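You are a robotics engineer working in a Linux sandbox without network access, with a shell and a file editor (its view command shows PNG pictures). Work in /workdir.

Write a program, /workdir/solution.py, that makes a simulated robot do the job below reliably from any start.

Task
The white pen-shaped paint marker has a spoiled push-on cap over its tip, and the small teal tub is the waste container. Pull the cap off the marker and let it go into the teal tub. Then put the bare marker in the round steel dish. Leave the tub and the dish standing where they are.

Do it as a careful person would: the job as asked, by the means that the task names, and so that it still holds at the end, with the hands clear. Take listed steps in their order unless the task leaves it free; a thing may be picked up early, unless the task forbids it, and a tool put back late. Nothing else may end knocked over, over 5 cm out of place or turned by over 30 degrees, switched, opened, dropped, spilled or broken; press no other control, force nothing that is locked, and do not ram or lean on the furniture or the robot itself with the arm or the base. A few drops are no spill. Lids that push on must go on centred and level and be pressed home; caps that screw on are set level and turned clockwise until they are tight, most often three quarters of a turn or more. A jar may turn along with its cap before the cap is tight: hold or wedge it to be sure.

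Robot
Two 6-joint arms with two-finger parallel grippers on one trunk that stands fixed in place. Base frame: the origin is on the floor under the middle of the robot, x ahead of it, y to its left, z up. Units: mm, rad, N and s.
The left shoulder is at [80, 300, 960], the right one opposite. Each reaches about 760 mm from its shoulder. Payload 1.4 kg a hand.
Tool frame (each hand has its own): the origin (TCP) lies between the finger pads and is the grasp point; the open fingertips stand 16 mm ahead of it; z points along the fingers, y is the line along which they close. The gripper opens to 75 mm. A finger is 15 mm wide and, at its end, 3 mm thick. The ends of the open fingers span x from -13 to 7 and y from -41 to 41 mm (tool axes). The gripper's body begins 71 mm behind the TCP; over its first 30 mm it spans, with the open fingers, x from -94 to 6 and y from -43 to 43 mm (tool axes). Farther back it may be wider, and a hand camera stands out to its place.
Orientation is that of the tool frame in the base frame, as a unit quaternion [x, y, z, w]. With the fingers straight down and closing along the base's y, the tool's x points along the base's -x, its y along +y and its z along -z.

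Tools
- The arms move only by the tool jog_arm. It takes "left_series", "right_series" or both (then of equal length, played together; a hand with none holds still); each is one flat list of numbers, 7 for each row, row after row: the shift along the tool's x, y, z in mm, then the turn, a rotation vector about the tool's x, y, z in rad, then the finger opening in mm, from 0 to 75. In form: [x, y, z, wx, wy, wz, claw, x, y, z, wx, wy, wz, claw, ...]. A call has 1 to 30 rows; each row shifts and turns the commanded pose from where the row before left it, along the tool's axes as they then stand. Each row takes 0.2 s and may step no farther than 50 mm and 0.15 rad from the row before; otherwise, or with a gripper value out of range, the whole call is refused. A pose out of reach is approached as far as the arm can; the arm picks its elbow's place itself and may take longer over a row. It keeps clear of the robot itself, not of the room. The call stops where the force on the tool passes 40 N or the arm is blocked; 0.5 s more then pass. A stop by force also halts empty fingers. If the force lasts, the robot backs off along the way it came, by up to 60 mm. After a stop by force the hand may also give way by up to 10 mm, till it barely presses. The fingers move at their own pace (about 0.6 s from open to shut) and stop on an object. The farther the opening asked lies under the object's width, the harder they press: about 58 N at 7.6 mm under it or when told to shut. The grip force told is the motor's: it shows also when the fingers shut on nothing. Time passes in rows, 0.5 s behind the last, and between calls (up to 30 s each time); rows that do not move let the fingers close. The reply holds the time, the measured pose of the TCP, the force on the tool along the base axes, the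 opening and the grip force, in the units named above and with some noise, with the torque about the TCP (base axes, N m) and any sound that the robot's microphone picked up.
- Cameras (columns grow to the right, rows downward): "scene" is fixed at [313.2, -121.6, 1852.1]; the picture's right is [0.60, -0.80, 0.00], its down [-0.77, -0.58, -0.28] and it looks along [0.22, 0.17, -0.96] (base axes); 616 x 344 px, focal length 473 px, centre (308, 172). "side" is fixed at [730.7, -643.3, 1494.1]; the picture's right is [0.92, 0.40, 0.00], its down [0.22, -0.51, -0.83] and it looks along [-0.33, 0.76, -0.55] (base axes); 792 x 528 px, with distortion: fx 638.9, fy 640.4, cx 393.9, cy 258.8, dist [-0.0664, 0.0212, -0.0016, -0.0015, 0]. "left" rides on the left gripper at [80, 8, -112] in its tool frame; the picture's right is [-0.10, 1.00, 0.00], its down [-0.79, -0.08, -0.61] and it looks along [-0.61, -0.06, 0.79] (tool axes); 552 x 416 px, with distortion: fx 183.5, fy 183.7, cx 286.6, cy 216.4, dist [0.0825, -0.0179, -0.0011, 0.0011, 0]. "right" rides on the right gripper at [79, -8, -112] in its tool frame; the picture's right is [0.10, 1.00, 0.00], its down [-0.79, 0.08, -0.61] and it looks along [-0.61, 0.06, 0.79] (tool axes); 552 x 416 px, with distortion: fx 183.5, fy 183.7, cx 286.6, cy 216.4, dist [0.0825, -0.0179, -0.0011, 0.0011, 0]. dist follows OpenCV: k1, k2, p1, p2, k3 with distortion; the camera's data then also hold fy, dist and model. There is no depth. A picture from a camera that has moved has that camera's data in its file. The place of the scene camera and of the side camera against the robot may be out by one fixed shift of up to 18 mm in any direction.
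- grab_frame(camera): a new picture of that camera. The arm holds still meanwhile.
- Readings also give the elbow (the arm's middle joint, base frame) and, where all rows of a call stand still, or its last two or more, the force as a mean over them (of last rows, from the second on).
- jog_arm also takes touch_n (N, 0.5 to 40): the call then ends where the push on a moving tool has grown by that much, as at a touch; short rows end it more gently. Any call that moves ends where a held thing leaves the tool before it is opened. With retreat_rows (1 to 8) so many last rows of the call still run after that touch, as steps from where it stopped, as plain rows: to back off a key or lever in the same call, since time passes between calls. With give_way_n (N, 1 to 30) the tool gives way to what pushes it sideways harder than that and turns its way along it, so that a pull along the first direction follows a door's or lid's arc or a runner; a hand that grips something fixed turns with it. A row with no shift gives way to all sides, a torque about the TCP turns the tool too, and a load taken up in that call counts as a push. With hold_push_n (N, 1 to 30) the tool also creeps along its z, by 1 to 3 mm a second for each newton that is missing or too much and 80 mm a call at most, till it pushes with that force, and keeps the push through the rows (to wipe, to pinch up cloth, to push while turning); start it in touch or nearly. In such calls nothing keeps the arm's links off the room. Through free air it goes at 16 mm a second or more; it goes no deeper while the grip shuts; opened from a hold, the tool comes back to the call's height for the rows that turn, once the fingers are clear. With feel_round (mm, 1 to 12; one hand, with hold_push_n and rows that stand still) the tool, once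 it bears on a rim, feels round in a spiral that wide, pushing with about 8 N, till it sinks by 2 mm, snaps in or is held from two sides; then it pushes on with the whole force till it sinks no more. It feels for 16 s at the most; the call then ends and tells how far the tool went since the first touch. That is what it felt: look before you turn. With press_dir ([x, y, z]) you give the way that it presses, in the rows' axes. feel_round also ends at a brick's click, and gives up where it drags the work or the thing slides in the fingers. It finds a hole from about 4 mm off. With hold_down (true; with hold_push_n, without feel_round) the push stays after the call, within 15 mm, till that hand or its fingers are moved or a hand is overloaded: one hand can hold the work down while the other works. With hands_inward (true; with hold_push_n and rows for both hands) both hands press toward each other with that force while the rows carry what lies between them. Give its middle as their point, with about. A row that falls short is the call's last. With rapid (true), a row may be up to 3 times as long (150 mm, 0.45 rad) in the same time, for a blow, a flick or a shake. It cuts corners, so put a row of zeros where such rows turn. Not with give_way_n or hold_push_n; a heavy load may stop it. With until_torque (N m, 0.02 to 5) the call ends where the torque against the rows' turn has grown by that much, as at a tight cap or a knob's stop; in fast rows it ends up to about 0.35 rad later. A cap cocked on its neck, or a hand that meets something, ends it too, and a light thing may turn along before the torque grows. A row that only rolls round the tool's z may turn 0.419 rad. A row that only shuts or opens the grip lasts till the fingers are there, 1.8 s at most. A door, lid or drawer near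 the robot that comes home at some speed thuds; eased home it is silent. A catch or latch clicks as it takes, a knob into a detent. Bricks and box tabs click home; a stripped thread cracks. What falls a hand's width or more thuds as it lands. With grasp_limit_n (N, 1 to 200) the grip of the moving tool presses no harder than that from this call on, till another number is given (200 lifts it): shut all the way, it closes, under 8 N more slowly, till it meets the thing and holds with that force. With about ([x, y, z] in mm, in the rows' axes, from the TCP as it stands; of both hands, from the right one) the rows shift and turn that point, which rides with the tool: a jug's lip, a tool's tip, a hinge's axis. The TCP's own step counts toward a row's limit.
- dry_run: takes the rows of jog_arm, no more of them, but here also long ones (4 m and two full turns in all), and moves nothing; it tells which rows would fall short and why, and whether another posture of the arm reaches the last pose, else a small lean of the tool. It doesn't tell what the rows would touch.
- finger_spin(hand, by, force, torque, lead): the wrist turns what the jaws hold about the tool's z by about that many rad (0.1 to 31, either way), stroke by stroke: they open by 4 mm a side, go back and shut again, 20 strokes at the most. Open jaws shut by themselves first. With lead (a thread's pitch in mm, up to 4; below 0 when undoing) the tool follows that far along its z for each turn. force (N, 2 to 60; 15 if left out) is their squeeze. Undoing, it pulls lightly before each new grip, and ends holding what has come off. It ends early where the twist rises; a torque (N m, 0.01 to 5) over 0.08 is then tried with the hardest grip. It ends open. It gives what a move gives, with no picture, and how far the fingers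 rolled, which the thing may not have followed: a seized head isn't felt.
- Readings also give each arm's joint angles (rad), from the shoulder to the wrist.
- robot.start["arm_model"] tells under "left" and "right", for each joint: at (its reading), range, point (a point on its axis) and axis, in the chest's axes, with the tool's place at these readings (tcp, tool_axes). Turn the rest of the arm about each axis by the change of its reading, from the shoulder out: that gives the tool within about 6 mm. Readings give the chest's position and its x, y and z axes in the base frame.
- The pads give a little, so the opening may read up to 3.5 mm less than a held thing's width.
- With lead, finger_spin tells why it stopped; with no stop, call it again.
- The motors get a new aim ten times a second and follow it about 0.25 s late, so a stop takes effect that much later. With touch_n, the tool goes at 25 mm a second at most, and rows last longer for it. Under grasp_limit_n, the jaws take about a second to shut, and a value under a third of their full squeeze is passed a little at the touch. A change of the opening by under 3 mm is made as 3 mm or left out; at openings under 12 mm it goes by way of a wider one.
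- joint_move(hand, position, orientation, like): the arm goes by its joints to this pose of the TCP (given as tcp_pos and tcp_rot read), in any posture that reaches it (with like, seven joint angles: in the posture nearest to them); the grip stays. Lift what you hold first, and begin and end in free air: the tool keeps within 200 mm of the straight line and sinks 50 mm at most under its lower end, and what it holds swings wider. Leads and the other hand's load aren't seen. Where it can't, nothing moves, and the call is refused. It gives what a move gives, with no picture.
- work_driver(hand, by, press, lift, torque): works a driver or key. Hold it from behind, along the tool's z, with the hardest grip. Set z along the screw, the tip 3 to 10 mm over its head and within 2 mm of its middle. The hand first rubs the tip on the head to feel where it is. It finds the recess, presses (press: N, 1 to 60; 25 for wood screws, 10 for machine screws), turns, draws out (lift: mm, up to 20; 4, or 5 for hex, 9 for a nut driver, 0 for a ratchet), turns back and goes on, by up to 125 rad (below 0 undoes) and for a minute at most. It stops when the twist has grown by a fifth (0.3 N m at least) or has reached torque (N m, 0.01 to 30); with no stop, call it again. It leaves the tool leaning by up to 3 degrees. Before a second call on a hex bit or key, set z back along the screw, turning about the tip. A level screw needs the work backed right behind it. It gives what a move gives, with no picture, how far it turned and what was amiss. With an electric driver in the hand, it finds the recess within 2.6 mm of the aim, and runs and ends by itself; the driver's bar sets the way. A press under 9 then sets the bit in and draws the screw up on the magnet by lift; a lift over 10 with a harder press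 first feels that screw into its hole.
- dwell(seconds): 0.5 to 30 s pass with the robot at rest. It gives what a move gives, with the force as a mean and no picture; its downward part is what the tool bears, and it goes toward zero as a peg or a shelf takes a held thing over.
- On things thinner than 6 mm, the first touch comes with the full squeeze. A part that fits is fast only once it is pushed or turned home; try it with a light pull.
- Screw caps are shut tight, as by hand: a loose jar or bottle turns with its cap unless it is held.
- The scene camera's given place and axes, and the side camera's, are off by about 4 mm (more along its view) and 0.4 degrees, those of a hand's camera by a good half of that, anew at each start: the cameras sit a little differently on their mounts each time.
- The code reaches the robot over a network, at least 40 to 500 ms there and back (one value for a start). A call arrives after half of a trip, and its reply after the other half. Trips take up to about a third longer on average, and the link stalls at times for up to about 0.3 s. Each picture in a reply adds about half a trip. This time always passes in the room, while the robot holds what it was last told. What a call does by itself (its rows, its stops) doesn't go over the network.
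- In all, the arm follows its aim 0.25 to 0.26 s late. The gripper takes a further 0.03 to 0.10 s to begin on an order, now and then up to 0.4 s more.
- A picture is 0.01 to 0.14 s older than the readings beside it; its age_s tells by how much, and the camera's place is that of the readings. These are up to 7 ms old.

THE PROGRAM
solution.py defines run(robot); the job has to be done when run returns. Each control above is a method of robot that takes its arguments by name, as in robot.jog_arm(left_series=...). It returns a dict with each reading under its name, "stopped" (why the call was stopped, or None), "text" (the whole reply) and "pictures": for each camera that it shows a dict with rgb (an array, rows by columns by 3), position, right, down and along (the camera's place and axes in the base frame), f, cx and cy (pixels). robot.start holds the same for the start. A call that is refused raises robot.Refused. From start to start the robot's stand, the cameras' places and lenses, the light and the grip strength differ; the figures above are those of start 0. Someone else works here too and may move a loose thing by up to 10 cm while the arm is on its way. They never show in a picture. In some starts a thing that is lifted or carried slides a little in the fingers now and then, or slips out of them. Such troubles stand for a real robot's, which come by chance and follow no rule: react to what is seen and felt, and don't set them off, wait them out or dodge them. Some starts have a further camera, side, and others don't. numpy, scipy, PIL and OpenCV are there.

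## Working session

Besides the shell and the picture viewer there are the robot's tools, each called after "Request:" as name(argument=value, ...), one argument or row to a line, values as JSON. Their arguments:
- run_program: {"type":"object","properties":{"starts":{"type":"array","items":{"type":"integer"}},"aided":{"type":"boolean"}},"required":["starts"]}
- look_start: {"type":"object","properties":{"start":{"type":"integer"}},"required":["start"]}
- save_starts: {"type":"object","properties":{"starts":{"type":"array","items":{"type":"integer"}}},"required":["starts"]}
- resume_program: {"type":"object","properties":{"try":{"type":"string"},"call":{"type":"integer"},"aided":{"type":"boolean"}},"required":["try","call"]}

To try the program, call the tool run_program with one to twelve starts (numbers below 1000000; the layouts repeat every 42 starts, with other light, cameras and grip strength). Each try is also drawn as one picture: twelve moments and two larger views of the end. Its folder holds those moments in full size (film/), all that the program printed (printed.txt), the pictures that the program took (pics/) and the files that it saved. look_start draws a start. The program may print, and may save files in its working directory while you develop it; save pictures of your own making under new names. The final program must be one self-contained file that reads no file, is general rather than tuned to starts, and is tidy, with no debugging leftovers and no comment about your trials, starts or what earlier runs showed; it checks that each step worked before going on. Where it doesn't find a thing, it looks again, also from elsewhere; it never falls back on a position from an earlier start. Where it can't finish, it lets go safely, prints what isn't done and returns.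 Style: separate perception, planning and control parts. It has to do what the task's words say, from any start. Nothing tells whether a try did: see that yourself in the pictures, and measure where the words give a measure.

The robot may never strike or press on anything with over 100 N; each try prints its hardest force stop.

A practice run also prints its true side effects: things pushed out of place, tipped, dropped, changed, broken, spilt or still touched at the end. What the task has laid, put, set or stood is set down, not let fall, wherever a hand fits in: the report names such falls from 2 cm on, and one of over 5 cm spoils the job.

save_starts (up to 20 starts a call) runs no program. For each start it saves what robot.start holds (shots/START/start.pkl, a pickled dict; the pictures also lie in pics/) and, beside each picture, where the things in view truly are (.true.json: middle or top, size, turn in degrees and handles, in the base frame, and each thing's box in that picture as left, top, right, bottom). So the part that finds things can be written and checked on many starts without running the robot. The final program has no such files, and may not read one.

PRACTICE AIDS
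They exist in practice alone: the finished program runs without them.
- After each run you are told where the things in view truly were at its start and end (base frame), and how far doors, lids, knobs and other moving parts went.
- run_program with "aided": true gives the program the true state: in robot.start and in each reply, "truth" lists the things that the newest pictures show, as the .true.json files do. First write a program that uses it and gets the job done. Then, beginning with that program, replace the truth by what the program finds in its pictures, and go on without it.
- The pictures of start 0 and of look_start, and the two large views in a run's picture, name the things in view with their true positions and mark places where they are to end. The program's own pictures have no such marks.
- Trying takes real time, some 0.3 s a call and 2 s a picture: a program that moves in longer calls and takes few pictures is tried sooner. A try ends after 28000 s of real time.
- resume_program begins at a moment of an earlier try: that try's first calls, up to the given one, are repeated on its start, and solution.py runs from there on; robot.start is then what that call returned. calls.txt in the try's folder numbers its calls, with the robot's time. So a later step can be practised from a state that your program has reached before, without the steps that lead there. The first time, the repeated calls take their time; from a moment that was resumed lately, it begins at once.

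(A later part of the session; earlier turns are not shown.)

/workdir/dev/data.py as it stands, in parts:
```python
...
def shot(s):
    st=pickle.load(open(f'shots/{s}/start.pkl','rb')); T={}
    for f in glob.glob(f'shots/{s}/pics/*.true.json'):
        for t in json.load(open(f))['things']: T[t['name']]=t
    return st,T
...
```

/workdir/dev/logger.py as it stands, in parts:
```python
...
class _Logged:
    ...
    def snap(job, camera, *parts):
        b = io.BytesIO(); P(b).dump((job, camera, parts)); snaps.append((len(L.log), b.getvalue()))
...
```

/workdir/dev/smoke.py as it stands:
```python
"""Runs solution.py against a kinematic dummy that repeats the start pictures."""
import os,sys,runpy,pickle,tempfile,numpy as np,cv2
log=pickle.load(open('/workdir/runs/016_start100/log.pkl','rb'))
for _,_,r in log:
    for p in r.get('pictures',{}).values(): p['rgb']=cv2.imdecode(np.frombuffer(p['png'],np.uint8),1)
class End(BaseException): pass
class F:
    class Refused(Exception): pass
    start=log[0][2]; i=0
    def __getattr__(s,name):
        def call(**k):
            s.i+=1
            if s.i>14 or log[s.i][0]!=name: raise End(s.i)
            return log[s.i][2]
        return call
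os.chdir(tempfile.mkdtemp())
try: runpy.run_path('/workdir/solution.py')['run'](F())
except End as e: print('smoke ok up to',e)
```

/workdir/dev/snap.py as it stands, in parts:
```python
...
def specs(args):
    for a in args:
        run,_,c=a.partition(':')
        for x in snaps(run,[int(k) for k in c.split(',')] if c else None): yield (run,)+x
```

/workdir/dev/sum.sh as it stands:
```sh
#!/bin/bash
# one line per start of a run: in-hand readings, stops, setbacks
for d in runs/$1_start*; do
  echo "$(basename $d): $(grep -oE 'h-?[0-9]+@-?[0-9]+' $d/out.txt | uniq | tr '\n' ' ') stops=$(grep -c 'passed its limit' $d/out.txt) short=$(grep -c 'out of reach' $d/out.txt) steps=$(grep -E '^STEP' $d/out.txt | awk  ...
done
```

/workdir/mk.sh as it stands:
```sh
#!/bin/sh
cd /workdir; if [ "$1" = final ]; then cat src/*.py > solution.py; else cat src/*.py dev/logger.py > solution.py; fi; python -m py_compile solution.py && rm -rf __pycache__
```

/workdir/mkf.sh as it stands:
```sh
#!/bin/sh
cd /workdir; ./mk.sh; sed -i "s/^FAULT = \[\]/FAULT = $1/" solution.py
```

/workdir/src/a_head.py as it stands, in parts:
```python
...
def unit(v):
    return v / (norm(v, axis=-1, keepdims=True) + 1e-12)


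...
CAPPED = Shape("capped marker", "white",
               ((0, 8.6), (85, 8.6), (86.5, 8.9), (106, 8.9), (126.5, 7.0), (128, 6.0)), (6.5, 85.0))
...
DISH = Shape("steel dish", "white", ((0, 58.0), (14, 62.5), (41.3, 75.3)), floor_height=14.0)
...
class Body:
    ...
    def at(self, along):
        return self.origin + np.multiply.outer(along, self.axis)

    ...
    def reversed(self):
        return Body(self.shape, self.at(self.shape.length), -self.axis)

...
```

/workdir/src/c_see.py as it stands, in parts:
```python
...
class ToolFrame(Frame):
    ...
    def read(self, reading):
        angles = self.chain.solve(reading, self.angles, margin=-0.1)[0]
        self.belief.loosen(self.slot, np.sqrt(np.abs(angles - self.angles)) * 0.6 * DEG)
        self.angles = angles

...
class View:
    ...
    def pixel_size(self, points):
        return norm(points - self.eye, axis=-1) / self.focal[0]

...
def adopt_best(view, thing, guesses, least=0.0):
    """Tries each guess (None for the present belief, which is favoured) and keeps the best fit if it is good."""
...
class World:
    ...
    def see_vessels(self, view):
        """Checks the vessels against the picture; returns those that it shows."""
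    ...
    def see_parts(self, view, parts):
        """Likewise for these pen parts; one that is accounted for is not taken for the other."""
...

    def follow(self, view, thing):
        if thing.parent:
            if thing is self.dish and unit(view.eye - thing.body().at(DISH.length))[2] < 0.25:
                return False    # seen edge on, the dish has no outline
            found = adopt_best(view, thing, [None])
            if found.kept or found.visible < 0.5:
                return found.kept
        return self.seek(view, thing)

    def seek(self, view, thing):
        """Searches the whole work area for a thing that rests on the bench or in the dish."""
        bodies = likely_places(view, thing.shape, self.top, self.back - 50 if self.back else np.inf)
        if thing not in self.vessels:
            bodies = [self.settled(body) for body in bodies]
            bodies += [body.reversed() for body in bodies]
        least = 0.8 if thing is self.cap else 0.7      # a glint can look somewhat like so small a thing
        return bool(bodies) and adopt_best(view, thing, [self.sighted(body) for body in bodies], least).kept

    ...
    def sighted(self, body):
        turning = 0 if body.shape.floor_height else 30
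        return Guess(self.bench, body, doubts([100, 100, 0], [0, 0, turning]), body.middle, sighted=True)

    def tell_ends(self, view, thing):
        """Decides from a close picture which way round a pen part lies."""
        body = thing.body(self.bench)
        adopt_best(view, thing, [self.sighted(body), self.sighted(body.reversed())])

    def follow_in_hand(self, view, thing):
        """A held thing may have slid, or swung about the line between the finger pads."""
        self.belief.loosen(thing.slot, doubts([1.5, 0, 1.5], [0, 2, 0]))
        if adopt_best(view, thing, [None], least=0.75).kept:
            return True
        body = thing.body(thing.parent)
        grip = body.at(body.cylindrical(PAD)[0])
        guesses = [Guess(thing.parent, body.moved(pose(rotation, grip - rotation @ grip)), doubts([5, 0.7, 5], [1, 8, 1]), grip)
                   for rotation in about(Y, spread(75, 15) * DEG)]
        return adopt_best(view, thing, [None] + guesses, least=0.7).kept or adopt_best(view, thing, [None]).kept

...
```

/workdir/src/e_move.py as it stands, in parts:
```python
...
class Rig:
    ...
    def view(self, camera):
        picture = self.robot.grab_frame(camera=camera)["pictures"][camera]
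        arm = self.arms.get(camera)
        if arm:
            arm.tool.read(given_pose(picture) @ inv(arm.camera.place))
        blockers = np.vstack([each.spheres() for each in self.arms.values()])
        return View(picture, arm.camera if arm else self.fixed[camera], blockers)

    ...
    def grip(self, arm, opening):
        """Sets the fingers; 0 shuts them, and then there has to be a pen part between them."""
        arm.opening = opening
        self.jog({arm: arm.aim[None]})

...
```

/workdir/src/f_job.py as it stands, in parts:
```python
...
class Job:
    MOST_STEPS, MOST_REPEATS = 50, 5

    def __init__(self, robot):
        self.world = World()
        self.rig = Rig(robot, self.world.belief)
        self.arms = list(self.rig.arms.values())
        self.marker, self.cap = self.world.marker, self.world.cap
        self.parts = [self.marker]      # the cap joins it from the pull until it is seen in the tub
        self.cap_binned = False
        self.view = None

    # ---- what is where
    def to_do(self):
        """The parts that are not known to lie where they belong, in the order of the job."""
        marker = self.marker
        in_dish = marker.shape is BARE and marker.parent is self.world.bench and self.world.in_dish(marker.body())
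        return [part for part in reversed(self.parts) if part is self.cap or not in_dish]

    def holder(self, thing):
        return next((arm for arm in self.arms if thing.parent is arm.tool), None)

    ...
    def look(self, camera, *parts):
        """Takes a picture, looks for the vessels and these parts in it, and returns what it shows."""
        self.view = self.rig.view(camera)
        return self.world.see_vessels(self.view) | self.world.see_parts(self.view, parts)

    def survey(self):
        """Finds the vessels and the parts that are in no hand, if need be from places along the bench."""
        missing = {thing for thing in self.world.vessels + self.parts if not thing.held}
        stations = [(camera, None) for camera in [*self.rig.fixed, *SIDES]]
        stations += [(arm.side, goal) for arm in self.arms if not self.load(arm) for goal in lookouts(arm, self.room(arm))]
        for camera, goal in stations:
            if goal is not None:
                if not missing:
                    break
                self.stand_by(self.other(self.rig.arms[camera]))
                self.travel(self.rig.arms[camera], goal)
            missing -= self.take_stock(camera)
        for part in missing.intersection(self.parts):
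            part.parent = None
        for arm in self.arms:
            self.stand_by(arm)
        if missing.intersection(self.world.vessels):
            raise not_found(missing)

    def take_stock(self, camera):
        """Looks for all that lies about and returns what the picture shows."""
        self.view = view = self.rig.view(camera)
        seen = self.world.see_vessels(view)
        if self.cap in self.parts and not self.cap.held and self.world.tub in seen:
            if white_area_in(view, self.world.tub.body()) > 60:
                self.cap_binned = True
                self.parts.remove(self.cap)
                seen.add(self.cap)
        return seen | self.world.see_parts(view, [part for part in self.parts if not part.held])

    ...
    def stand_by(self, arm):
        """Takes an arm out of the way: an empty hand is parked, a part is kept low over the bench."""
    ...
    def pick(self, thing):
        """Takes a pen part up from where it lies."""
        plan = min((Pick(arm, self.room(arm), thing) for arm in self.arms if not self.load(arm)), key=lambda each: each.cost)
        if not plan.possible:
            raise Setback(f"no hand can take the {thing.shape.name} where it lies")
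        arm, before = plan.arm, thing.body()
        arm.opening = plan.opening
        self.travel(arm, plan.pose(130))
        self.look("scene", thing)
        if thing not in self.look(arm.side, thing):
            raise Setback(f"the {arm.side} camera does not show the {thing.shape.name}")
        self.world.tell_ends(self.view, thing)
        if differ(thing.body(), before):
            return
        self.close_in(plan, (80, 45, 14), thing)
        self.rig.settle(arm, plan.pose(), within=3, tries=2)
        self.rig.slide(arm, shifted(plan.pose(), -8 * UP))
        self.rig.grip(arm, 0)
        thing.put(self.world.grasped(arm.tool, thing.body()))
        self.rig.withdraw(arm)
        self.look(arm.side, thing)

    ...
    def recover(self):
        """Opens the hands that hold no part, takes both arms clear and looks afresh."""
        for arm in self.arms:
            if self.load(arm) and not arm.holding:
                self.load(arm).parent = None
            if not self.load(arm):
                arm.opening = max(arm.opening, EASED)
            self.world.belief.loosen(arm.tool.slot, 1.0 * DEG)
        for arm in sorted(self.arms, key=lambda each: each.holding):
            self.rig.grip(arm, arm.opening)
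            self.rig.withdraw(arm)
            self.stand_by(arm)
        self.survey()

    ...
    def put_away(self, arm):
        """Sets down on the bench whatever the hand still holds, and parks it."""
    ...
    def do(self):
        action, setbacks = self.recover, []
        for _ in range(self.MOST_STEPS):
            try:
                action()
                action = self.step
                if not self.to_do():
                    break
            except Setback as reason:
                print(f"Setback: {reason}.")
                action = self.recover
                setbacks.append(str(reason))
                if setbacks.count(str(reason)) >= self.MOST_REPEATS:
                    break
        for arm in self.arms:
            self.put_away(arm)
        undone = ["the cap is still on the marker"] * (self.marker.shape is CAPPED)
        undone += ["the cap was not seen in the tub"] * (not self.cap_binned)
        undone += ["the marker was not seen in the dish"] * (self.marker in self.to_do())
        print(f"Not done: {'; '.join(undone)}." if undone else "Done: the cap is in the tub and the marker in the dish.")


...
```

Request:
run_program(
  starts=[118,119,120,121,122,123,124,125,126,127,128,129],
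)

```text
start 118: the program ran to its end; ended at 146 s after 86 calls; force stops 0; side effects: none; picture: runs/021_start118/film.png
truly, at the start (base frame, mm): paint marker middle [665.0, -203.0, 909.0], turned -88.0 degrees; steel parts dish middle [610.0, 60.0, 921.0], turned -90.0 degrees; red screwdriver middle [640.0, -350.0, 906.0], turned -90.0 degrees; marker cap middle [717.0, -201.0, 909.0], turned -88.0 degrees; teal wash tub middle [670.0, -100.0, 935.0], turned -90.0 degrees
truly, at the end (base frame, mm): paint marker middle [609.0, 65.0, 923.0], turned -69.0 degrees; steel parts dish middle [610.0, 60.0, 921.0], turned -90.0 degrees; red screwdriver middle [640.0, -350.0, 906.0], turned -90.0 degrees; marker cap middle [660.0, -103.0, 924.0], turned -31.0 degrees; teal wash tub middle [670.0, -100.0, 935.0], turned -90.0 degrees
truly, parts that move: counting scale tare button slides from 0 (shut) to 2 (open) mm: -0 at the start, -0 to -0 on the way, -0 at the end
Done: the cap is in the tub and the marker in the dish.

start 119: the program ran to its end; ended at 269 s after 120 calls; force stops 0; side effects: none; picture: runs/021_start119/film.png
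truly, at the start (base frame, mm): paint marker middle [665.0, -203.0, 909.0], turned -88.0 degrees; steel parts dish middle [610.0, 60.0, 921.0], turned -90.0 degrees; red screwdriver middle [640.0, -350.0, 906.0], turned -90.0 degrees; marker cap middle [717.0, -201.0, 909.0], turned -88.0 degrees; teal wash tub middle [670.0, -100.0, 935.0], turned -90.0 degrees
truly, at the end (base frame, mm): paint marker middle [632.0, -223.0, 909.0], turned -91.0 degrees; steel parts dish middle [610.0, 60.0, 921.0], turned -90.0 degrees; red screwdriver middle [640.0, -350.0, 906.0], turned -90.0 degrees; marker cap middle [685.0, -224.0, 909.0], turned -91.0 degrees; teal wash tub middle [670.0, -100.0, 935.0], turned -90.0 degrees
truly, parts that move: counting scale tare button slides from 0 (shut) to 2 (open) mm: -0 at the start, -0 to -0 on the way, -0 at the end
Setback: the right hand has no hold. | Setback: the left camera does not show the capped marker. | Setback: the left camera does not show the capped marker. | Setback: the hands can't meet. | Setback: the hands can't meet. | Setback: the hands can't meet. | Setback: the hands can't meet. | Setback: the hands can't meet. | Not done: the cap is still on the marker; the cap was not seen in the tub; the marker was not seen in the dish

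start 120: the program ran to its end; ended at 156 s after 89 calls; force stops 0; side effects: none; picture: runs/021_start120/film.png
truly, at the start (base frame, mm): paint marker middle [665.0, -203.0, 909.0], turned -88.0 degrees; steel parts dish middle [610.0, 60.0, 921.0], turned -90.0 degrees; red screwdriver middle [640.0, -350.0, 906.0], turned -90.0 degrees; marker cap middle [717.0, -201.0, 909.0], turned -88.0 degrees; teal wash tub middle [670.0, -100.0, 935.0], turned -90.0 degrees
truly, at the end (base frame, mm): paint marker middle [607.0, 67.0, 923.0], turned -66.0 degrees; steel parts dish middle [610.0, 60.0, 921.0], turned -90.0 degrees; red screwdriver middle [640.0, -350.0, 906.0], turned -90.0 degrees; teal wash tub middle [670.0, -100.0, 935.0], turned -90.0 degrees; marker cap middle [658.0, -91.0, 913.0], turned -133.0 degrees
truly, parts that move: counting scale tare button slides from 0 (shut) to 2 (open) mm: -0 at the start, -0 to -0 on the way, -0 at the end
Done: the cap is in the tub and the marker in the dish.

start 121: the program ran to its end; ended at 189 s after 87 calls; force stops 0; side effects: none; picture: runs/021_start121/film.png
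truly, at the start (base frame, mm): paint marker middle [665.0, -203.0, 909.0], turned -88.0 degrees; steel parts dish middle [610.0, 60.0, 921.0], turned -90.0 degrees; red screwdriver middle [640.0, -350.0, 906.0], turned -90.0 degrees; marker cap middle [717.0, -201.0, 909.0], turned -88.0 degrees; teal wash tub middle [670.0, -100.0, 935.0], turned -90.0 degrees
truly, at the end (base frame, mm): paint marker middle [613.0, 57.0, 923.0], turned -83.0 degrees; steel parts dish middle [610.0, 60.0, 921.0], turned -90.0 degrees; red screwdriver middle [640.0, -350.0, 906.0], turned -90.0 degrees; teal wash tub middle [670.0, -100.0, 935.0], turned -90.0 degrees; marker cap middle [660.0, -86.0, 913.0], turned -126.0 degrees
truly, parts that move: counting scale tare button slides from 0 (shut) to 2 (open) mm: -0 at the start, -0 to -0 on the way, -0 at the end
Done: the cap is in the tub and the marker in the dish.

start 122: the program ran to its end; ended at 131 s after 79 calls; force stops 0; side effects: none; picture: runs/021_start122/film.png
truly, at the start (base frame, mm): paint marker middle [665.0, -203.0, 909.0], turned -88.0 degrees; steel parts dish middle [610.0, 60.0, 921.0], turned -90.0 degrees; red screwdriver middle [640.0, -350.0, 906.0], turned -90.0 degrees; marker cap middle [717.0, -201.0, 909.0], turned -88.0 degrees; teal wash tub middle [670.0, -100.0, 935.0], turned -90.0 degrees
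truly, at the end (base frame, mm): paint marker middle [609.0, 60.0, 923.0], turned -52.0 degrees; steel parts dish middle [610.0, 60.0, 921.0], turned -90.0 degrees; red screwdriver middle [640.0, -350.0, 906.0], turned -90.0 degrees; teal wash tub middle [669.0, -99.0, 935.0], turned -90.0 degrees; marker cap middle [661.0, -84.0, 913.0], turned 25.0 degrees
truly, parts that move: counting scale tare button slides from 0 (shut) to 2 (open) mm: -0 at the start, -0 to -0 on the way, -0 at the end
Done: the cap is in the tub and the marker in the dish.

start 123: the program ran to its end; ended at 164 s after 85 calls; force stops 0; side effects: none; picture: runs/021_start123/film.png
truly, at the start (base frame, mm): paint marker middle [665.0, -203.0, 909.0], turned -88.0 degrees; steel parts dish middle [610.0, 60.0, 921.0], turned -90.0 degrees; red screwdriver middle [640.0, -350.0, 906.0], turned -90.0 degrees; marker cap middle [717.0, -201.0, 909.0], turned -88.0 degrees; teal wash tub middle [670.0, -100.0, 935.0], turned -90.0 degrees
truly, at the end (base frame, mm): paint marker middle [615.0, 55.0, 923.0], turned -84.0 degrees; steel parts dish middle [610.0, 60.0, 921.0], turned -90.0 degrees; red screwdriver middle [640.0, -350.0, 906.0], turned -90.0 degrees; teal wash tub middle [670.0, -100.0, 935.0], turned -90.0 degrees; marker cap middle [664.0, -86.0, 913.0], turned 45.0 degrees
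truly, parts that move: counting scale tare button slides from 0 (shut) to 2 (open) mm: -0 at the start, -0 to -0 on the way, -0 at the end
Done: the cap is in the tub and the marker in the dish.

start 124: the program ran to its end; ended at 166 s after 93 calls; force stops 0; side effects: none; picture: runs/021_start124/film.png
truly, at the start (base frame, mm): paint marker middle [665.0, -203.0, 909.0], turned -88.0 degrees; steel parts dish middle [610.0, 60.0, 921.0], turned -90.0 degrees; red screwdriver middle [640.0, -350.0, 906.0], turned -90.0 degrees; marker cap middle [717.0, -201.0, 909.0], turned -88.0 degrees; teal wash tub middle [670.0, -100.0, 935.0], turned -90.0 degrees
truly, at the end (base frame, mm): paint marker middle [611.0, 64.0, 923.0], turned -53.0 degrees; steel parts dish middle [610.0, 60.0, 921.0], turned -90.0 degrees; red screwdriver middle [640.0, -350.0, 906.0], turned -90.0 degrees; marker cap middle [655.0, -97.0, 913.0], turned -121.0 degrees; teal wash tub middle [670.0, -100.0, 935.0], turned -90.0 degrees
truly, parts that move: counting scale tare button slides from 0 (shut) to 2 (open) mm: -0 at the start, -0 to -0 on the way, -0 at the end
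Done: the cap is in the tub and the marker in the dish.

start 125: the program ran to its end; ended at 137 s after 87 calls; force stops 0; side effects: none; picture: runs/021_start125/film.png
truly, at the start (base frame, mm): paint marker middle [665.0, -203.0, 909.0], turned -88.0 degrees; steel parts dish middle [610.0, 60.0, 921.0], turned -90.0 degrees; red screwdriver middle [640.0, -350.0, 906.0], turned -90.0 degrees; marker cap middle [717.0, -201.0, 909.0], turned -88.0 degrees; teal wash tub middle [670.0, -100.0, 935.0], turned -90.0 degrees
truly, at the end (base frame, mm): paint marker middle [608.0, 65.0, 923.0], turned -73.0 degrees; steel parts dish middle [610.0, 60.0, 921.0], turned -90.0 degrees; red screwdriver middle [640.0, -350.0, 906.0], turned -90.0 degrees; teal wash tub middle [670.0, -100.0, 935.0], turned -90.0 degrees; marker cap middle [658.0, -88.0, 913.0], turned -120.0 degrees
truly, parts that move: counting scale tare button slides from 0 (shut) to 2 (open) mm: -0 at the start, -0 to -0 on the way, -0 at the end
Done: the cap is in the tub and the marker in the dish.

start 126: the program ran to its end; ended at 147 s after 86 calls; force stops 0; side effects: none; picture: runs/021_start126/film.png
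truly, at the start (base frame, mm): paint marker middle [615.0, -153.0, 909.0], turned -88.0 degrees; steel parts dish middle [560.0, 110.0, 921.0], turned -90.0 degrees; red screwdriver middle [590.0, -300.0, 906.0], turned -90.0 degrees; marker cap middle [667.0, -151.0, 909.0], turned -88.0 degrees; teal wash tub middle [620.0, -50.0, 935.0], turned -90.0 degrees; counting scale tare button middle [784.0, -505.0, 919.0], slid to -0.0 (shut 0.0, open 2.0)
truly, at the end (base frame, mm): paint marker middle [559.0, 113.0, 923.0], turned -69.0 degrees; steel parts dish middle [560.0, 110.0, 921.0], turned -90.0 degrees; red screwdriver middle [590.0, -300.0, 906.0], turned -90.0 degrees; marker cap middle [603.0, -50.0, 913.0], turned -100.0 degrees; teal wash tub middle [620.0, -50.0, 935.0], turned -90.0 degrees
truly, parts that move: counting scale tare button slides from 0 (shut) to 2 (open) mm: -0 at the start, -0 to -0 on the way, -0 at the end
Done: the cap is in the tub and the marker in the dish.

start 127: the program ran to its end; ended at 138 s after 82 calls; force stops 0; side effects: none; picture: runs/021_start127/film.png
truly, at the start (base frame, mm): paint marker middle [665.0, -153.0, 909.0], turned -88.0 degrees; steel parts dish middle [610.0, 110.0, 921.0], turned -90.0 degrees; red screwdriver middle [640.0, -300.0, 906.0], turned -90.0 degrees; marker cap middle [717.0, -151.0, 909.0], turned -88.0 degrees; teal wash tub middle [670.0, -50.0, 935.0], turned -90.0 degrees
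truly, at the end (base frame, mm): paint marker middle [613.0, 116.0, 923.0], turned -65.0 degrees; steel parts dish middle [610.0, 110.0, 921.0], turned -90.0 degrees; red screwdriver middle [640.0, -300.0, 906.0], turned -90.0 degrees; marker cap middle [652.0, -55.0, 913.0], turned -112.0 degrees; teal wash tub middle [670.0, -50.0, 935.0], turned -90.0 degrees
truly, parts that move: counting scale tare button slides from 0 (shut) to 2 (open) mm: -0 at the start, -0 to -0 on the way, -0 at the end
Done: the cap is in the tub and the marker in the dish.

start 128: the program ran to its end; ended at 156 s after 84 calls; force stops 0; side effects: none; picture: runs/021_start128/film.png
truly, at the start (base frame, mm): paint marker middle [665.0, -253.0, 909.0], turned -88.0 degrees; steel parts dish middle [610.0, 10.0, 921.0], turned -90.0 degrees; red screwdriver middle [640.0, -400.0, 906.0], turned -90.0 degrees; teal wash tub middle [670.0, -150.0, 935.0], turned -90.0 degrees; marker cap middle [717.0, -251.0, 909.0], turned -88.0 degrees
truly, at the end (base frame, mm): paint marker middle [612.0, 10.0, 923.0], turned -50.0 degrees; steel parts dish middle [610.0, 10.0, 921.0], turned -90.0 degrees; red screwdriver middle [640.0, -400.0, 906.0], turned -90.0 degrees; teal wash tub middle [669.0, -149.0, 935.0], turned -90.0 degrees; marker cap middle [679.0, -132.0, 913.0], turned 44.0 degrees
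truly, parts that move: counting scale tare button slides from 0 (shut) to 2 (open) mm: -0 at the start, -0 to -0 on the way, -0 at the end
Done: the cap is in the tub and the marker in the dish.

start 129: the program ran to its end; ended at 176 s after 92 calls; force stops 0; side effects: none; picture: runs/021_start129/film.png
truly, at the start (base frame, mm): paint marker middle [715.0, -203.0, 909.0], turned -88.0 degrees; steel parts dish middle [660.0, 60.0, 921.0], turned -90.0 degrees; red screwdriver middle [690.0, -350.0, 906.0], turned -90.0 degrees; teal wash tub middle [720.0, -100.0, 935.0], turned -90.0 degrees; marker cap middle [767.0, -201.0, 909.0], turned -88.0 degrees
truly, at the end (base frame, mm): paint marker middle [662.0, 64.0, 923.0], turned -58.0 degrees; steel parts dish middle [660.0, 60.0, 921.0], turned -90.0 degrees; red screwdriver middle [690.0, -350.0, 906.0], turned -90.0 degrees; marker cap middle [705.0, -105.0, 913.0], turned -135.0 degrees; teal wash tub middle [719.0, -99.0, 935.0], turned -90.0 degrees
truly, parts that move: counting scale tare button slides from 0 (shut) to 2 (open) mm: -0 at the start, -0 to -0 on the way, -0 at the end
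Done: the cap is in the tub and the marker in the dish.
```

```bash
cd /workdir && dev/sum.sh 021; sed -E 's/tub [01][^,]*, //;s/dish [01][^,]*, //' runs/021_start119/out.txt | cut -c1-150 | sed -n 8,75p
```

```text
021_start118: h43@55 h45@56 h43@53 h43@54 h45@55  stops=0 short=0 steps=rpublpp
021_start119: h-119@90 h-119@87 h-122@85  stops=0 short=0 steps=rprpururururururupp
021_start120: h45@52 h44@52 h44@51 h42@51 h42@52 h44@52  stops=0 short=0 steps=rpublpp
021_start121: h44@52 h45@52 h45@51 h46@51 h45@52  stops=0 short=0 steps=rpublpp
021_start122: h44@53 h44@52 h44@50 h45@51 h44@50  stops=0 short=0 steps=rpublpp
021_start123: h46@54 h46@56 h45@54 h45@55 h46@56  stops=0 short=0 steps=rpublpp
021_start124: h46@54 h45@53 h45@52 h46@53  stops=0 short=0 steps=rpublpp
021_start125: h45@55 h45@56 h45@54 h45@53 h45@56  stops=0 short=0 steps=rpublpp
021_start126: h45@56 h44@55 h45@56  stops=0 short=0 steps=rpublpp
021_start127: h44@54 h45@56 h45@55 h46@56 h46@57 h44@56  stops=0 short=0 steps=rpublpp
021_start128: h45@54 h45@53 h44@54 h44@55 h45@56 h46@56  stops=0 short=0 steps=rpublpp
021_start129: h47@33 h45@32 h43@32 h45@33 h47@33  stops=0 short=0 steps=rpublpp
STEP pick call 8 t 9.5
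PLAN Pick left 272.0 16 -0.52 0.15 0.54
PLAN Pick right 1.6 51 0.01 0.00 0.76
 10 sc: mk 0.93/1.0/0 [ 662. -204.  906.]
 11 ri: mk 0.93/1.0/2 [ 664. -204.  907.]
 13 ri: mk* 0.00/0.0/0!, mk 0.96/1.0/2 [ 664. -204.  908.]
 15 ri: mk 0.99/1.0/5 [ 664. -203.  908.]
 20 ri: mk 1.00/1.0/5 [ 665. -203.  908.]
  grip right 0 16.5 [ 659. -206.  913.]
  TEXT 25 ['stopped in row 7 (right hand): the held thing left the tool; the commanded pose is now the']
Setback: the right hand has no hold.
STEP recover call 25 t 38.5
  grip left 44.0 44.0 [ 380.  313. 1053.]
  grip right 30.0 30.0 [ 634. -210.  965.]
 29 sc: mk* 0.92/1.0/0 [ 643. -212.  908.]
 30 si: mk 0.95/1.0/1 [ 643. -212.  908.]
 31 le: mk 0.48/0.8/1!, mk* 0.76/0.8/2 [ 664. -221.  908.]
 32 ri: mk 0.85/0.8/6 [ 659. -213.  907.]
STEP pick call 32 t 45.4
PLAN Pick left 263.0 105 -0.52 3.41 0.59
PLAN Pick right 5.8 98 -0.00 3.13 0.77
 34 sc: mk 0.76/1.0/0 [ 660. -212.  907.]
 35 ri: mk 0.69/1.0/2 [ 659. -212.  907.]
 37 ri: mk* 0.00/0.0/0!, mk 0.76/1.0/6 [ 658. -211.  907.]
 39 ri: mk 0.75/1.0/4 [ 658. -211.  908.]
 41 ri: mk 0.67/1.0/2 [ 658. -212.  908.]
  grip right 0 16.4 [ 611. -212.  913.]
 46 ri: mk 0.70/0.6/1!, mk* 0.96/0.8/5 [ 618. -217.  945.]h-119@90
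STEP uncap call 46 t 68.8
PLAN Meet left 12.7 609 -166 1026 -1.85 -0.22 0.34 0.99 0.55
 50 ri: mk 0.63/0.7/1!, mk* 0.63/0.7/1!, mk 0.63/0.7/1 [ 604. -185. 1032.]h-119@87
 53 le: mk 0.11/0.7/2!, mk* 0.54/0.7/4!, mk 0.11/0.7/2! [ 603. -184. 1031.]h-119@87
 57 le: mk 0.12/0.9/0!, mk* 0.50/0.8/8!, mk 0.12/0.9/0! [ 605. -185. 1030.]h-119@87
Setback: the left camera does not show the capped marker.
STEP recover call 57 t 106.6
  grip left 44.0 44.0 [ 576. -139. 1055.]
  grip right 0 16.2 [ 590. -223. 1029.]
PLAN Wait right 0.5 -0.01 -0.25 7 0.12 0.99 0.09
 66 sc: dish 0.95/1.0/1
 67 si: dish 0.99/1.0/0
 68 le: dish 0.94/1.0/1
 69 ri: tub 1.00/1.0/0
PLAN Wait right 0.5 -0.44 -0.37 9 0.07 1.00 0.05
STEP uncap call 69 t 135.0
PLAN Meet left 12.2 609 -159 1030 -1.90 -0.26 0.19 1.18 0.45
 73 ri: mk 0.59/1.0/1!, mk* 0.59/1.0/1!, mk 0.59/1.0/1 [ 602. -177. 1038.]h-122@85
 76 le: mk 0.19/0.8/2!, mk* 0.53/0.8/6!, mk 0.19/0.8/2! [ 602. -176. 1037.]h-122@85
 79 le: mk 0.12/0.8/1!, mk* 0.48/0.9/7!, mk 0.12/0.8/1! [ 602. -176. 1037.]h-122@85
Setback: the left camera does not show the capped marker.
STEP recover call 79 t 173.3
  grip left 44.0 44.0 [ 573. -132. 1056.]
  grip right 0 16.2 [ 588. -212. 1033.]
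PLAN Wait right 0.4 -0.05 -1.04 6 -0.00 0.97 0.10
 88 sc: dish 0.95/1.0/1
 89 si: dish 0.99/1.0/0
 90 le: dish 0.90/1.0/0
 91 ri: tub 1.00/1.0/0
PLAN Wait right 0.4 -0.45 -1.01 6 0.12 0.96 -0.01
STEP uncap call 91 t 201.6
PLAN Meet left 130.3 545 -194 1004 2.16 0.21 -0.12 -1.60 -0.42
Setback: the hands can't meet.
STEP recover call 91 t 201.6
  grip left 44.0 44.0 [ 385.  311. 1055.]
  grip right 0 16.2 [ 597. -223.  969.]
PLAN Wait right 0.4 1.04 0.19 1.81 0.06 0.96 -0.03
 94 sc: dish 0.96/1.0/1
 95 si: dish 0.99/1.0/0
 96 le: dish 0.92/1.0/0
```

```bash
cd /workdir && cat > dev/ed.py <<'E'
def sub(f,a,b,n=1):
    s=open(f).read(); assert s.count(a)>=1,(f,a); open(f,'w').write(s.replace(a,b,n))
def cut(f,a,b,new=''):
    s=open(f).read(); i=s.index(a); j=s.index(b,i); open(f,'w').write(s[:i]+new+s[j:])
E
python - <<'E'
exec(open('dev/ed.py').read())
f='src/c_see.py'
cut(f,'    def follow(self, view, thing):','    def seek(','''    def follow(self, view, thing):
        """Checks a thing that is in no hand against the picture, and seeks it if it has gone."""
        if not thing.parent:
            return self.seek(view, thing)
        body, guesses = thing.body(self.bench), [None]
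        if thing is self.dish and unit(view.eye - body.at(DISH.length))[2] < 0.25:
            return False        # seen edge on, the dish has no outline
        if thing not in self.vessels:
            if view.pixel_size(body.middle) > 3:
                return False    # too coarse a picture for so thin a thing
            if view.pixel_size(body.middle) < 1.6:      # fine enough to tell its ends apart
                guesses.append(self.sighted(body.reversed()))
        found = adopt_best(view, thing, guesses)
        return found.kept or (found.visible >= 0.5 and self.seek(view, thing))

''')
cut(f,'    def tell_ends(','    def follow_in_hand(')
f='src/f_job.py'
sub(f,'''        self.world.tell_ends(self.view, thing)
''','')
sub(f,'''        self.view = None
''','''        self.setbacks = []
''')
sub(f,'''        self.view = self.rig.view(camera)
        return self.world.see_vessels(self.view) | self.world.see_parts(self.view, parts)''','''        view = self.rig.view(camera)
        return self.world.see_vessels(view) | self.world.see_parts(view, parts)''')
sub(f,'self.view = view = self.rig.view(camera)','view = self.rig.view(camera)')
sub(f,'''        """Opens the hands that hold no part, takes both arms clear and looks afresh."""''','''        """Opens the hands that hold no part, takes both arms clear and looks afresh.

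        When a setback has come twice, the part at hand is set down, to be taken with a new grip.
        """''')
sub(f,'''            self.stand_by(arm)
        self.survey()

    def step(''','''            self.stand_by(arm)
        if self.repeats() in (2, 4) and any(part.held for part in self.parts):
            self.put_away(self.holder(next(part for part in self.to_do() if part.held)))
        self.survey()

    def repeats(self):
        """How often the latest setback has come."""
        return self.setbacks.count(self.setbacks[-1]) if self.setbacks else 0

    def step(''')
sub(f,'action, setbacks = self.recover, []','action = self.recover')
sub(f,'''                setbacks.append(str(reason))
                if setbacks.count(str(reason)) >= self.MOST_REPEATS:''','''                self.setbacks.append(str(reason))
                if self.repeats() >= self.MOST_REPEATS:''')
sub(f,'MOST_STEPS, MOST_REPEATS = 50, 5','MOST_STEPS, MOST_REPEATS = 60, 6')
E
cat > dev/t1.py <<'E'
exec(open('dev/lib.py').read())
R={}
for s in range(60):
    st,T=shot(s)
    for c,p in st['pictures'].items(): R.setdefault(c,[]).append(norm(np.array(p['position'])-[680,-200,909])/p['f'])
for c in R: print(c,len(R[c]),np.round([min(R[c]),np.median(R[c]),max(R[c])],2).tolist())
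E
python dev/t1.py; ./mk.sh; python dev/smoke.py; grep -n "self.view\b" src/f_job.py
```

```text
scene 60 [2.01, 2.2, 3.12]
right 60 [2.11, 2.12, 2.13]
left 60 [3.43, 3.44, 3.45]
side 60 [1.15, 1.64, 2.77]

smoke ok up to 15
```

```bash
cd /workdir && python - <<'E'
exec(open('dev/ed.py').read())
f='src/c_see.py'
cut(f,'        body, guesses = thing.body(self.bench), [None]','        found = adopt_best(view, thing, guesses)','''        body, guesses = thing.body(self.bench), [None]
        steepness, grain = unit(view.eye - body.at(body.shape.length))[2], view.pixel_size(body.middle)
        if thing is self.dish and steepness < 0.25:
            return False        # seen edge on, the dish has no outline
        if thing not in self.vessels:
            if grain > 6.5 * steepness:
                return False    # too coarse a view for so thin a thing
            if grain < 1.6:     # fine enough to tell its ends apart
                guesses.append(self.sighted(body.reversed()))
''')
E
cat > dev/t1.py <<'E'
exec(open('dev/snap.py').read())
import glob
orig=refine; 
def test(r,flip):
    out=[]
    for run,i,job,cam,parts,p,T in specs([r]):
        m=job.marker
        if m not in parts or m.held or not m.parent or m.shape is not CAPPED: continue
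        if flip:
            m.local=m.local.reversed()
        a=m.body().axis[0]>0; seen=m in job.look(cam,m); b=m.body().axis[0]>0
        out.append(cam[:2]+('+' if a else '-')+('+' if b else '-')+('' if seen else '!'))
    print(r,flip,' '.join(out),flush=True)
test('021_start119',0)
for r in sorted(glob.glob('runs/020_start*'))[:8]:
    test(r[5:],0); test(r[5:],1)
E
time python dev/t1.py
```

```text
021_start119 0 si++ le++! ri++! sc++ ri++ ri++ ri++ ri++ si++ le++! ri-- sc-- ri-+ ri-+ ri-+ ri-+
020_start100010 0 si++ le++! ri++! sc++ ri++ ri++ ri++ ri++
020_start100010 1 si-- le--! ri--! sc-- ri-+ ri-+ ri-+ ri-+
020_start1001 0 si++ le++! ri++! sc++ ri++ ri++ ri++ ri++
020_start1001 1 si-- le--! ri--! sc-- ri-+ ri-+ ri-+ ri-+
020_start2002 0 si++ le++! ri++! sc++ ri++ ri++ ri++ ri++
020_start2002 1 si-+ le--! ri--! sc-- ri-+ ri-+ ri-+ ri-+
020_start3003 0 si++ le++! ri++! sc++ ri++ ri++ ri++ ri++
020_start3003 1 si-- le--! ri-- sc-- ri-+ ri-+ ri-+ ri-+
020_start4004 0 si++ le++! ri++! sc++ ri++ ri++ ri++ ri++
020_start4004 1 si-- le--! ri--! sc-- ri-+ ri-+ ri-+ ri-+
020_start500011 0 si++ le++! ri++! sc++ ri++ ri++ ri++ ri++
020_start500011 1 si-- le--! ri-- sc-- ri-+ ri-+ ri-+ ri-+
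020_start5005 0 si++ le++! ri++! sc++ ri++ ri++ ri++ ri++
020_start5005 1 si-- le--! ri-- sc-- ri-+ ri-+ ri-+ ri-+
020_start60006 0 si++ le++! ri++! sc++ ri++ ri++ ri++ ri++
020_start60006 1 si-+ le--! ri--! sc-- ri-+ ri-+ ri-+ ri-+
real	0m37.571s
user	0m35.979s
sys	0m1.470s
```

```bash
cd /workdir && ./mkf.sh "[('bin_cap','left',2),('bin_cap','left',1),('bin_cap','right',1),('lay_marker','right',2),('uncap','right',2)]" && python dev/smoke.py
```

```text
smoke ok up to 15
```

Request:
run_program(
  starts=[119,120,121,122,123,124,126,127,128,129],
  aided=true,
)

```text
start 119: the program ran to its end; ended at 498 s after 238 calls; force stops 0; side effects: none; picture: runs/022_start119/film.png
truly, at the start (base frame, mm): paint marker middle [665.0, -203.0, 909.0], turned -88.0 degrees; steel parts dish middle [610.0, 60.0, 921.0], turned -90.0 degrees; red screwdriver middle [640.0, -350.0, 906.0], turned -90.0 degrees; marker cap middle [717.0, -201.0, 909.0], turned -88.0 degrees; teal wash tub middle [670.0, -100.0, 935.0], turned -90.0 degrees
truly, at the end (base frame, mm): paint marker middle [670.0, -100.0, 942.0], turned -107.0 degrees; steel parts dish middle [604.0, 57.0, 921.0], turned -90.0 degrees; red screwdriver middle [640.0, -350.0, 906.0], turned -90.0 degrees; teal wash tub middle [672.0, -99.0, 935.0], turned -90.0 degrees; marker cap middle [632.0, 28.0, 923.0], turned 56.0 degrees
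truly, parts that move: counting scale tare button slides from 0 (shut) to 2 (open) mm: -0 at the start, -0 to -0 on the way, -0 at the end
Setback injected ('bin_cap', 'left', 2) 0 | Setback: the left hand has no hold. |   MOVED steel parts dish [610.0, 60.0, 921.0] [604.0, 57.0, 921.0] |   MOVED teal wash tub [670.0, -100.0, 935.0] [672.0, -99.0, 935.0] | Setback: not found: bare marker. | Setback: not found: bare marker. | Setback: not found: bare marker. | Setback: not found: bare marker. | Setback: not found: bare marker. | Setback: not found: bare marker. | Not done: the marker was not seen in the dish.

start 120: the program ran to its end; ended at 202 s after 115 calls; force stops 0; side effects: none; picture: runs/022_start120/film.png
truly, at the start (base frame, mm): paint marker middle [665.0, -203.0, 909.0], turned -88.0 degrees; steel parts dish middle [610.0, 60.0, 921.0], turned -90.0 degrees; red screwdriver middle [640.0, -350.0, 906.0], turned -90.0 degrees; marker cap middle [717.0, -201.0, 909.0], turned -88.0 degrees; teal wash tub middle [670.0, -100.0, 935.0], turned -90.0 degrees
truly, at the end (base frame, mm): paint marker middle [609.0, 65.0, 923.0], turned -65.0 degrees; steel parts dish middle [610.0, 60.0, 921.0], turned -90.0 degrees; red screwdriver middle [640.0, -350.0, 906.0], turned -90.0 degrees; marker cap middle [653.0, -98.0, 913.0], turned -122.0 degrees; teal wash tub middle [670.0, -100.0, 935.0], turned -90.0 degrees
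truly, parts that move: counting scale tare button slides from 0 (shut) to 2 (open) mm: -0 at the start, -0 to -0 on the way, -0 at the end
Setback injected ('bin_cap', 'right', 1) 0 | Setback: the right hand has no hold. | Done: the cap is in the tub and the marker in the dish.

start 121: the program ran to its end; ended at 244 s after 113 calls; force stops 0; side effects: none; picture: runs/022_start121/film.png
truly, at the start (base frame, mm): paint marker middle [665.0, -203.0, 909.0], turned -88.0 degrees; steel parts dish middle [610.0, 60.0, 921.0], turned -90.0 degrees; red screwdriver middle [640.0, -350.0, 906.0], turned -90.0 degrees; marker cap middle [717.0, -201.0, 909.0], turned -88.0 degrees; teal wash tub middle [670.0, -100.0, 935.0], turned -90.0 degrees
truly, at the end (base frame, mm): paint marker middle [608.0, 62.0, 923.0], turned -18.0 degrees; steel parts dish middle [610.0, 60.0, 921.0], turned -90.0 degrees; red screwdriver middle [640.0, -350.0, 906.0], turned -90.0 degrees; marker cap middle [654.0, -92.0, 913.0], turned -122.0 degrees; teal wash tub middle [670.0, -100.0, 935.0], turned -90.0 degrees
truly, parts that move: counting scale tare button slides from 0 (shut) to 2 (open) mm: -0 at the start, -0 to -0 on the way, -0 at the end; third sliding door slides from 0 (shut) to 340 (open) mm: 0 at the start, 0 to 0 on the way, 0 at the end
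Setback injected ('bin_cap', 'right', 1) 4 | Setback: the right hand has no hold. | Done: the cap is in the tub and the marker in the dish.

start 122: the program ran to its end; ended at 217 s after 134 calls; force stops 0; side effects: none; picture: runs/022_start122/film.png
truly, at the start (base frame, mm): paint marker middle [665.0, -203.0, 909.0], turned -88.0 degrees; steel parts dish middle [610.0, 60.0, 921.0], turned -90.0 degrees; red screwdriver middle [640.0, -350.0, 906.0], turned -90.0 degrees; marker cap middle [717.0, -201.0, 909.0], turned -88.0 degrees; teal wash tub middle [670.0, -100.0, 935.0], turned -90.0 degrees
truly, at the end (base frame, mm): paint marker middle [612.0, 64.0, 923.0], turned 51.0 degrees; steel parts dish middle [610.0, 60.0, 921.0], turned -90.0 degrees; red screwdriver middle [640.0, -350.0, 906.0], turned -90.0 degrees; teal wash tub middle [682.0, -94.0, 935.0], turned -89.0 degrees; marker cap middle [678.0, -78.0, 913.0], turned 43.0 degrees
truly, parts that move: counting scale tare button slides from 0 (shut) to 2 (open) mm: -0 at the start, -0 to -0 on the way, -0 at the end
Setback injected ('bin_cap', 'right', 1) 4 |   MOVED teal wash tub [670.0, -100.0, 935.0] [673.0, -99.0, 935.0] | Setback: the right hand has no hold. | Setback: the right hand can't get to its goal. |   MOVED teal wash tub [672.0, -99.0, 935.0] [682.0, -94.0, 935.0] | Done: the cap is in the tub and the marker in the dish.

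start 123: the program ran to its end; ended at 164 s after 83 calls; force stops 0; side effects: none; picture: runs/022_start123/film.png
truly, at the start (base frame, mm): paint marker middle [665.0, -203.0, 909.0], turned -88.0 degrees; steel parts dish middle [610.0, 60.0, 921.0], turned -90.0 degrees; red screwdriver middle [640.0, -350.0, 906.0], turned -90.0 degrees; marker cap middle [717.0, -201.0, 909.0], turned -88.0 degrees; teal wash tub middle [670.0, -100.0, 935.0], turned -90.0 degrees
truly, at the end (base frame, mm): paint marker middle [617.0, 54.0, 923.0], turned -87.0 degrees; steel parts dish middle [610.0, 60.0, 921.0], turned -90.0 degrees; red screwdriver middle [640.0, -350.0, 906.0], turned -90.0 degrees; marker cap middle [650.0, -108.0, 913.0], turned -173.0 degrees; teal wash tub middle [669.0, -100.0, 935.0], turned -90.0 degrees
truly, parts that move: counting scale tare button slides from 0 (shut) to 2 (open) mm: -0 at the start, -0 to -0 on the way, -0 at the end
Setback injected ('bin_cap', 'left', 2) 5 | Setback: the left hand has no hold. | Done: the cap is in the tub and the marker in the dish.

start 124: the program ran to its end; ended at 150 s after 80 calls; force stops 0; side effects: none; picture: runs/022_start124/film.png
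truly, at the start (base frame, mm): paint marker middle [665.0, -203.0, 909.0], turned -88.0 degrees; steel parts dish middle [610.0, 60.0, 921.0], turned -90.0 degrees; red screwdriver middle [640.0, -350.0, 906.0], turned -90.0 degrees; marker cap middle [717.0, -201.0, 909.0], turned -88.0 degrees; teal wash tub middle [670.0, -100.0, 935.0], turned -90.0 degrees
truly, at the end (base frame, mm): paint marker middle [614.0, 62.0, 923.0], turned -57.0 degrees; steel parts dish middle [610.0, 60.0, 921.0], turned -90.0 degrees; red screwdriver middle [640.0, -350.0, 906.0], turned -90.0 degrees; marker cap middle [597.0, -74.0, 920.0], turned 35.0 degrees; teal wash tub middle [671.0, -100.0, 935.0], turned -90.0 degrees
truly, parts that move: counting scale tare button slides from 0 (shut) to 2 (open) mm: -0 at the start, -0 to -0 on the way, -0 at the end
Setback injected ('bin_cap', 'left', 1) 0 | Setback: the left hand has no hold. | Done: the cap is in the tub and the marker in the dish.

start 126: the program ran to its end; ended at 246 s after 149 calls; force stops 0; side effects: none; picture: runs/022_start126/film.png
truly, at the start (base frame, mm): paint marker middle [615.0, -153.0, 909.0], turned -88.0 degrees; steel parts dish middle [560.0, 110.0, 921.0], turned -90.0 degrees; red screwdriver middle [590.0, -300.0, 906.0], turned -90.0 degrees; marker cap middle [667.0, -151.0, 909.0], turned -88.0 degrees; teal wash tub middle [620.0, -50.0, 935.0], turned -90.0 degrees; counting scale tare button middle [784.0, -505.0, 919.0], slid to -0.0 (shut 0.0, open 2.0)
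truly, at the end (base frame, mm): paint marker middle [560.0, 111.0, 923.0], turned -30.0 degrees; steel parts dish middle [560.0, 110.0, 921.0], turned -90.0 degrees; red screwdriver middle [590.0, -300.0, 906.0], turned -90.0 degrees; teal wash tub middle [621.0, -50.0, 935.0], turned -90.0 degrees; marker cap middle [631.0, -39.0, 913.0], turned 78.0 degrees
truly, parts that move: counting scale tare button slides from 0 (shut) to 2 (open) mm: -0 at the start, -0 to -0 on the way, -0 at the end
Setback injected ('bin_cap', 'left', 2) 3 | Setback: the left hand has no hold. | Setback: no hand can take the cap where it lies. | Setback: no hand can take the cap where it lies. | Done: the cap is in the tub and the marker in the dish.

start 127: the program ran to its end; ended at 229 s after 146 calls; force stops 0; side effects: none; picture: runs/022_start127/film.png
truly, at the start (base frame, mm): paint marker middle [665.0, -153.0, 909.0], turned -88.0 degrees; steel parts dish middle [610.0, 110.0, 921.0], turned -90.0 degrees; red screwdriver middle [640.0, -300.0, 906.0], turned -90.0 degrees; marker cap middle [717.0, -151.0, 909.0], turned -88.0 degrees; teal wash tub middle [670.0, -50.0, 935.0], turned -90.0 degrees
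truly, at the end (base frame, mm): paint marker middle [613.0, 113.0, 923.0], turned -45.0 degrees; steel parts dish middle [610.0, 110.0, 921.0], turned -90.0 degrees; red screwdriver middle [640.0, -300.0, 906.0], turned -90.0 degrees; teal wash tub middle [670.0, -50.0, 935.0], turned -90.0 degrees; marker cap middle [685.0, -42.0, 913.0], turned -65.0 degrees
truly, parts that move: counting scale tare button slides from 0 (shut) to 2 (open) mm: -0 at the start, -0 to -0 on the way, -0 at the end
Setback injected ('bin_cap', 'left', 2) 4 | Setback: the left hand has no hold. | Setback: no hand can take the cap where it lies. | Setback: no hand can take the cap where it lies. | Done: the cap is in the tub and the marker in the dish.

start 128: the program ran to its end; ended at 437 s after 211 calls; force stops 0; side effects: paint marker on the floor; paint marker was dropped, not set down; picture: runs/022_start128/film.png
truly, at the start (base frame, mm): paint marker middle [665.0, -253.0, 909.0], turned -88.0 degrees; steel parts dish middle [610.0, 10.0, 921.0], turned -90.0 degrees; red screwdriver middle [640.0, -400.0, 906.0], turned -90.0 degrees; teal wash tub middle [670.0, -150.0, 935.0], turned -90.0 degrees; marker cap middle [717.0, -251.0, 909.0], turned -88.0 degrees
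truly, at the end (base frame, mm): paint marker middle [493.0, -73.0, 9.0], turned 106.0 degrees; steel parts dish middle [610.0, 10.0, 921.0], turned -90.0 degrees; red screwdriver middle [640.0, -400.0, 906.0], turned -90.0 degrees; teal wash tub middle [670.0, -151.0, 935.0], turned -90.0 degrees; marker cap middle [675.0, -165.0, 913.0], turned 18.0 degrees
truly, parts that move: counting scale tare button slides from 0 (shut) to 2 (open) mm: -0 at the start, -0 to -0 on the way, -0 at the end
Setback: the right hand has no hold. | Setback injected ('lay_marker', 'right', 2) 11 | Setback: the right hand has no hold. | Setback: not found: bare marker. | Setback: not found: bare marker. | Setback: not found: bare marker. | Setback: not found: bare marker. | Setback: not found: bare marker. | Setback: not found: bare marker. | Not done: the marker was not seen in the dish.

start 129: the program ran to its end; ended at 243 s after 120 calls; force stops 0; side effects: none; picture: runs/022_start129/film.png
truly, at the start (base frame, mm): paint marker middle [715.0, -203.0, 909.0], turned -88.0 degrees; steel parts dish middle [660.0, 60.0, 921.0], turned -90.0 degrees; red screwdriver middle [690.0, -350.0, 906.0], turned -90.0 degrees; teal wash tub middle [720.0, -100.0, 935.0], turned -90.0 degrees; marker cap middle [767.0, -201.0, 909.0], turned -88.0 degrees
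truly, at the end (base frame, mm): paint marker middle [664.0, 64.0, 923.0], turned -58.0 degrees; steel parts dish middle [660.0, 60.0, 921.0], turned -90.0 degrees; red screwdriver middle [690.0, -350.0, 906.0], turned -90.0 degrees; teal wash tub middle [720.0, -100.0, 935.0], turned -90.0 degrees; marker cap middle [750.0, -104.0, 924.0], turned 42.0 degrees
truly, parts that move: counting scale tare button slides from 0 (shut) to 2 (open) mm: -0 at the start, -0 to -0 on the way, -0 at the end
Setback injected ('bin_cap', 'left', 1) 4 | Setback: the left hand has no hold. | Done: the cap is in the tub and the marker in the dish.
```

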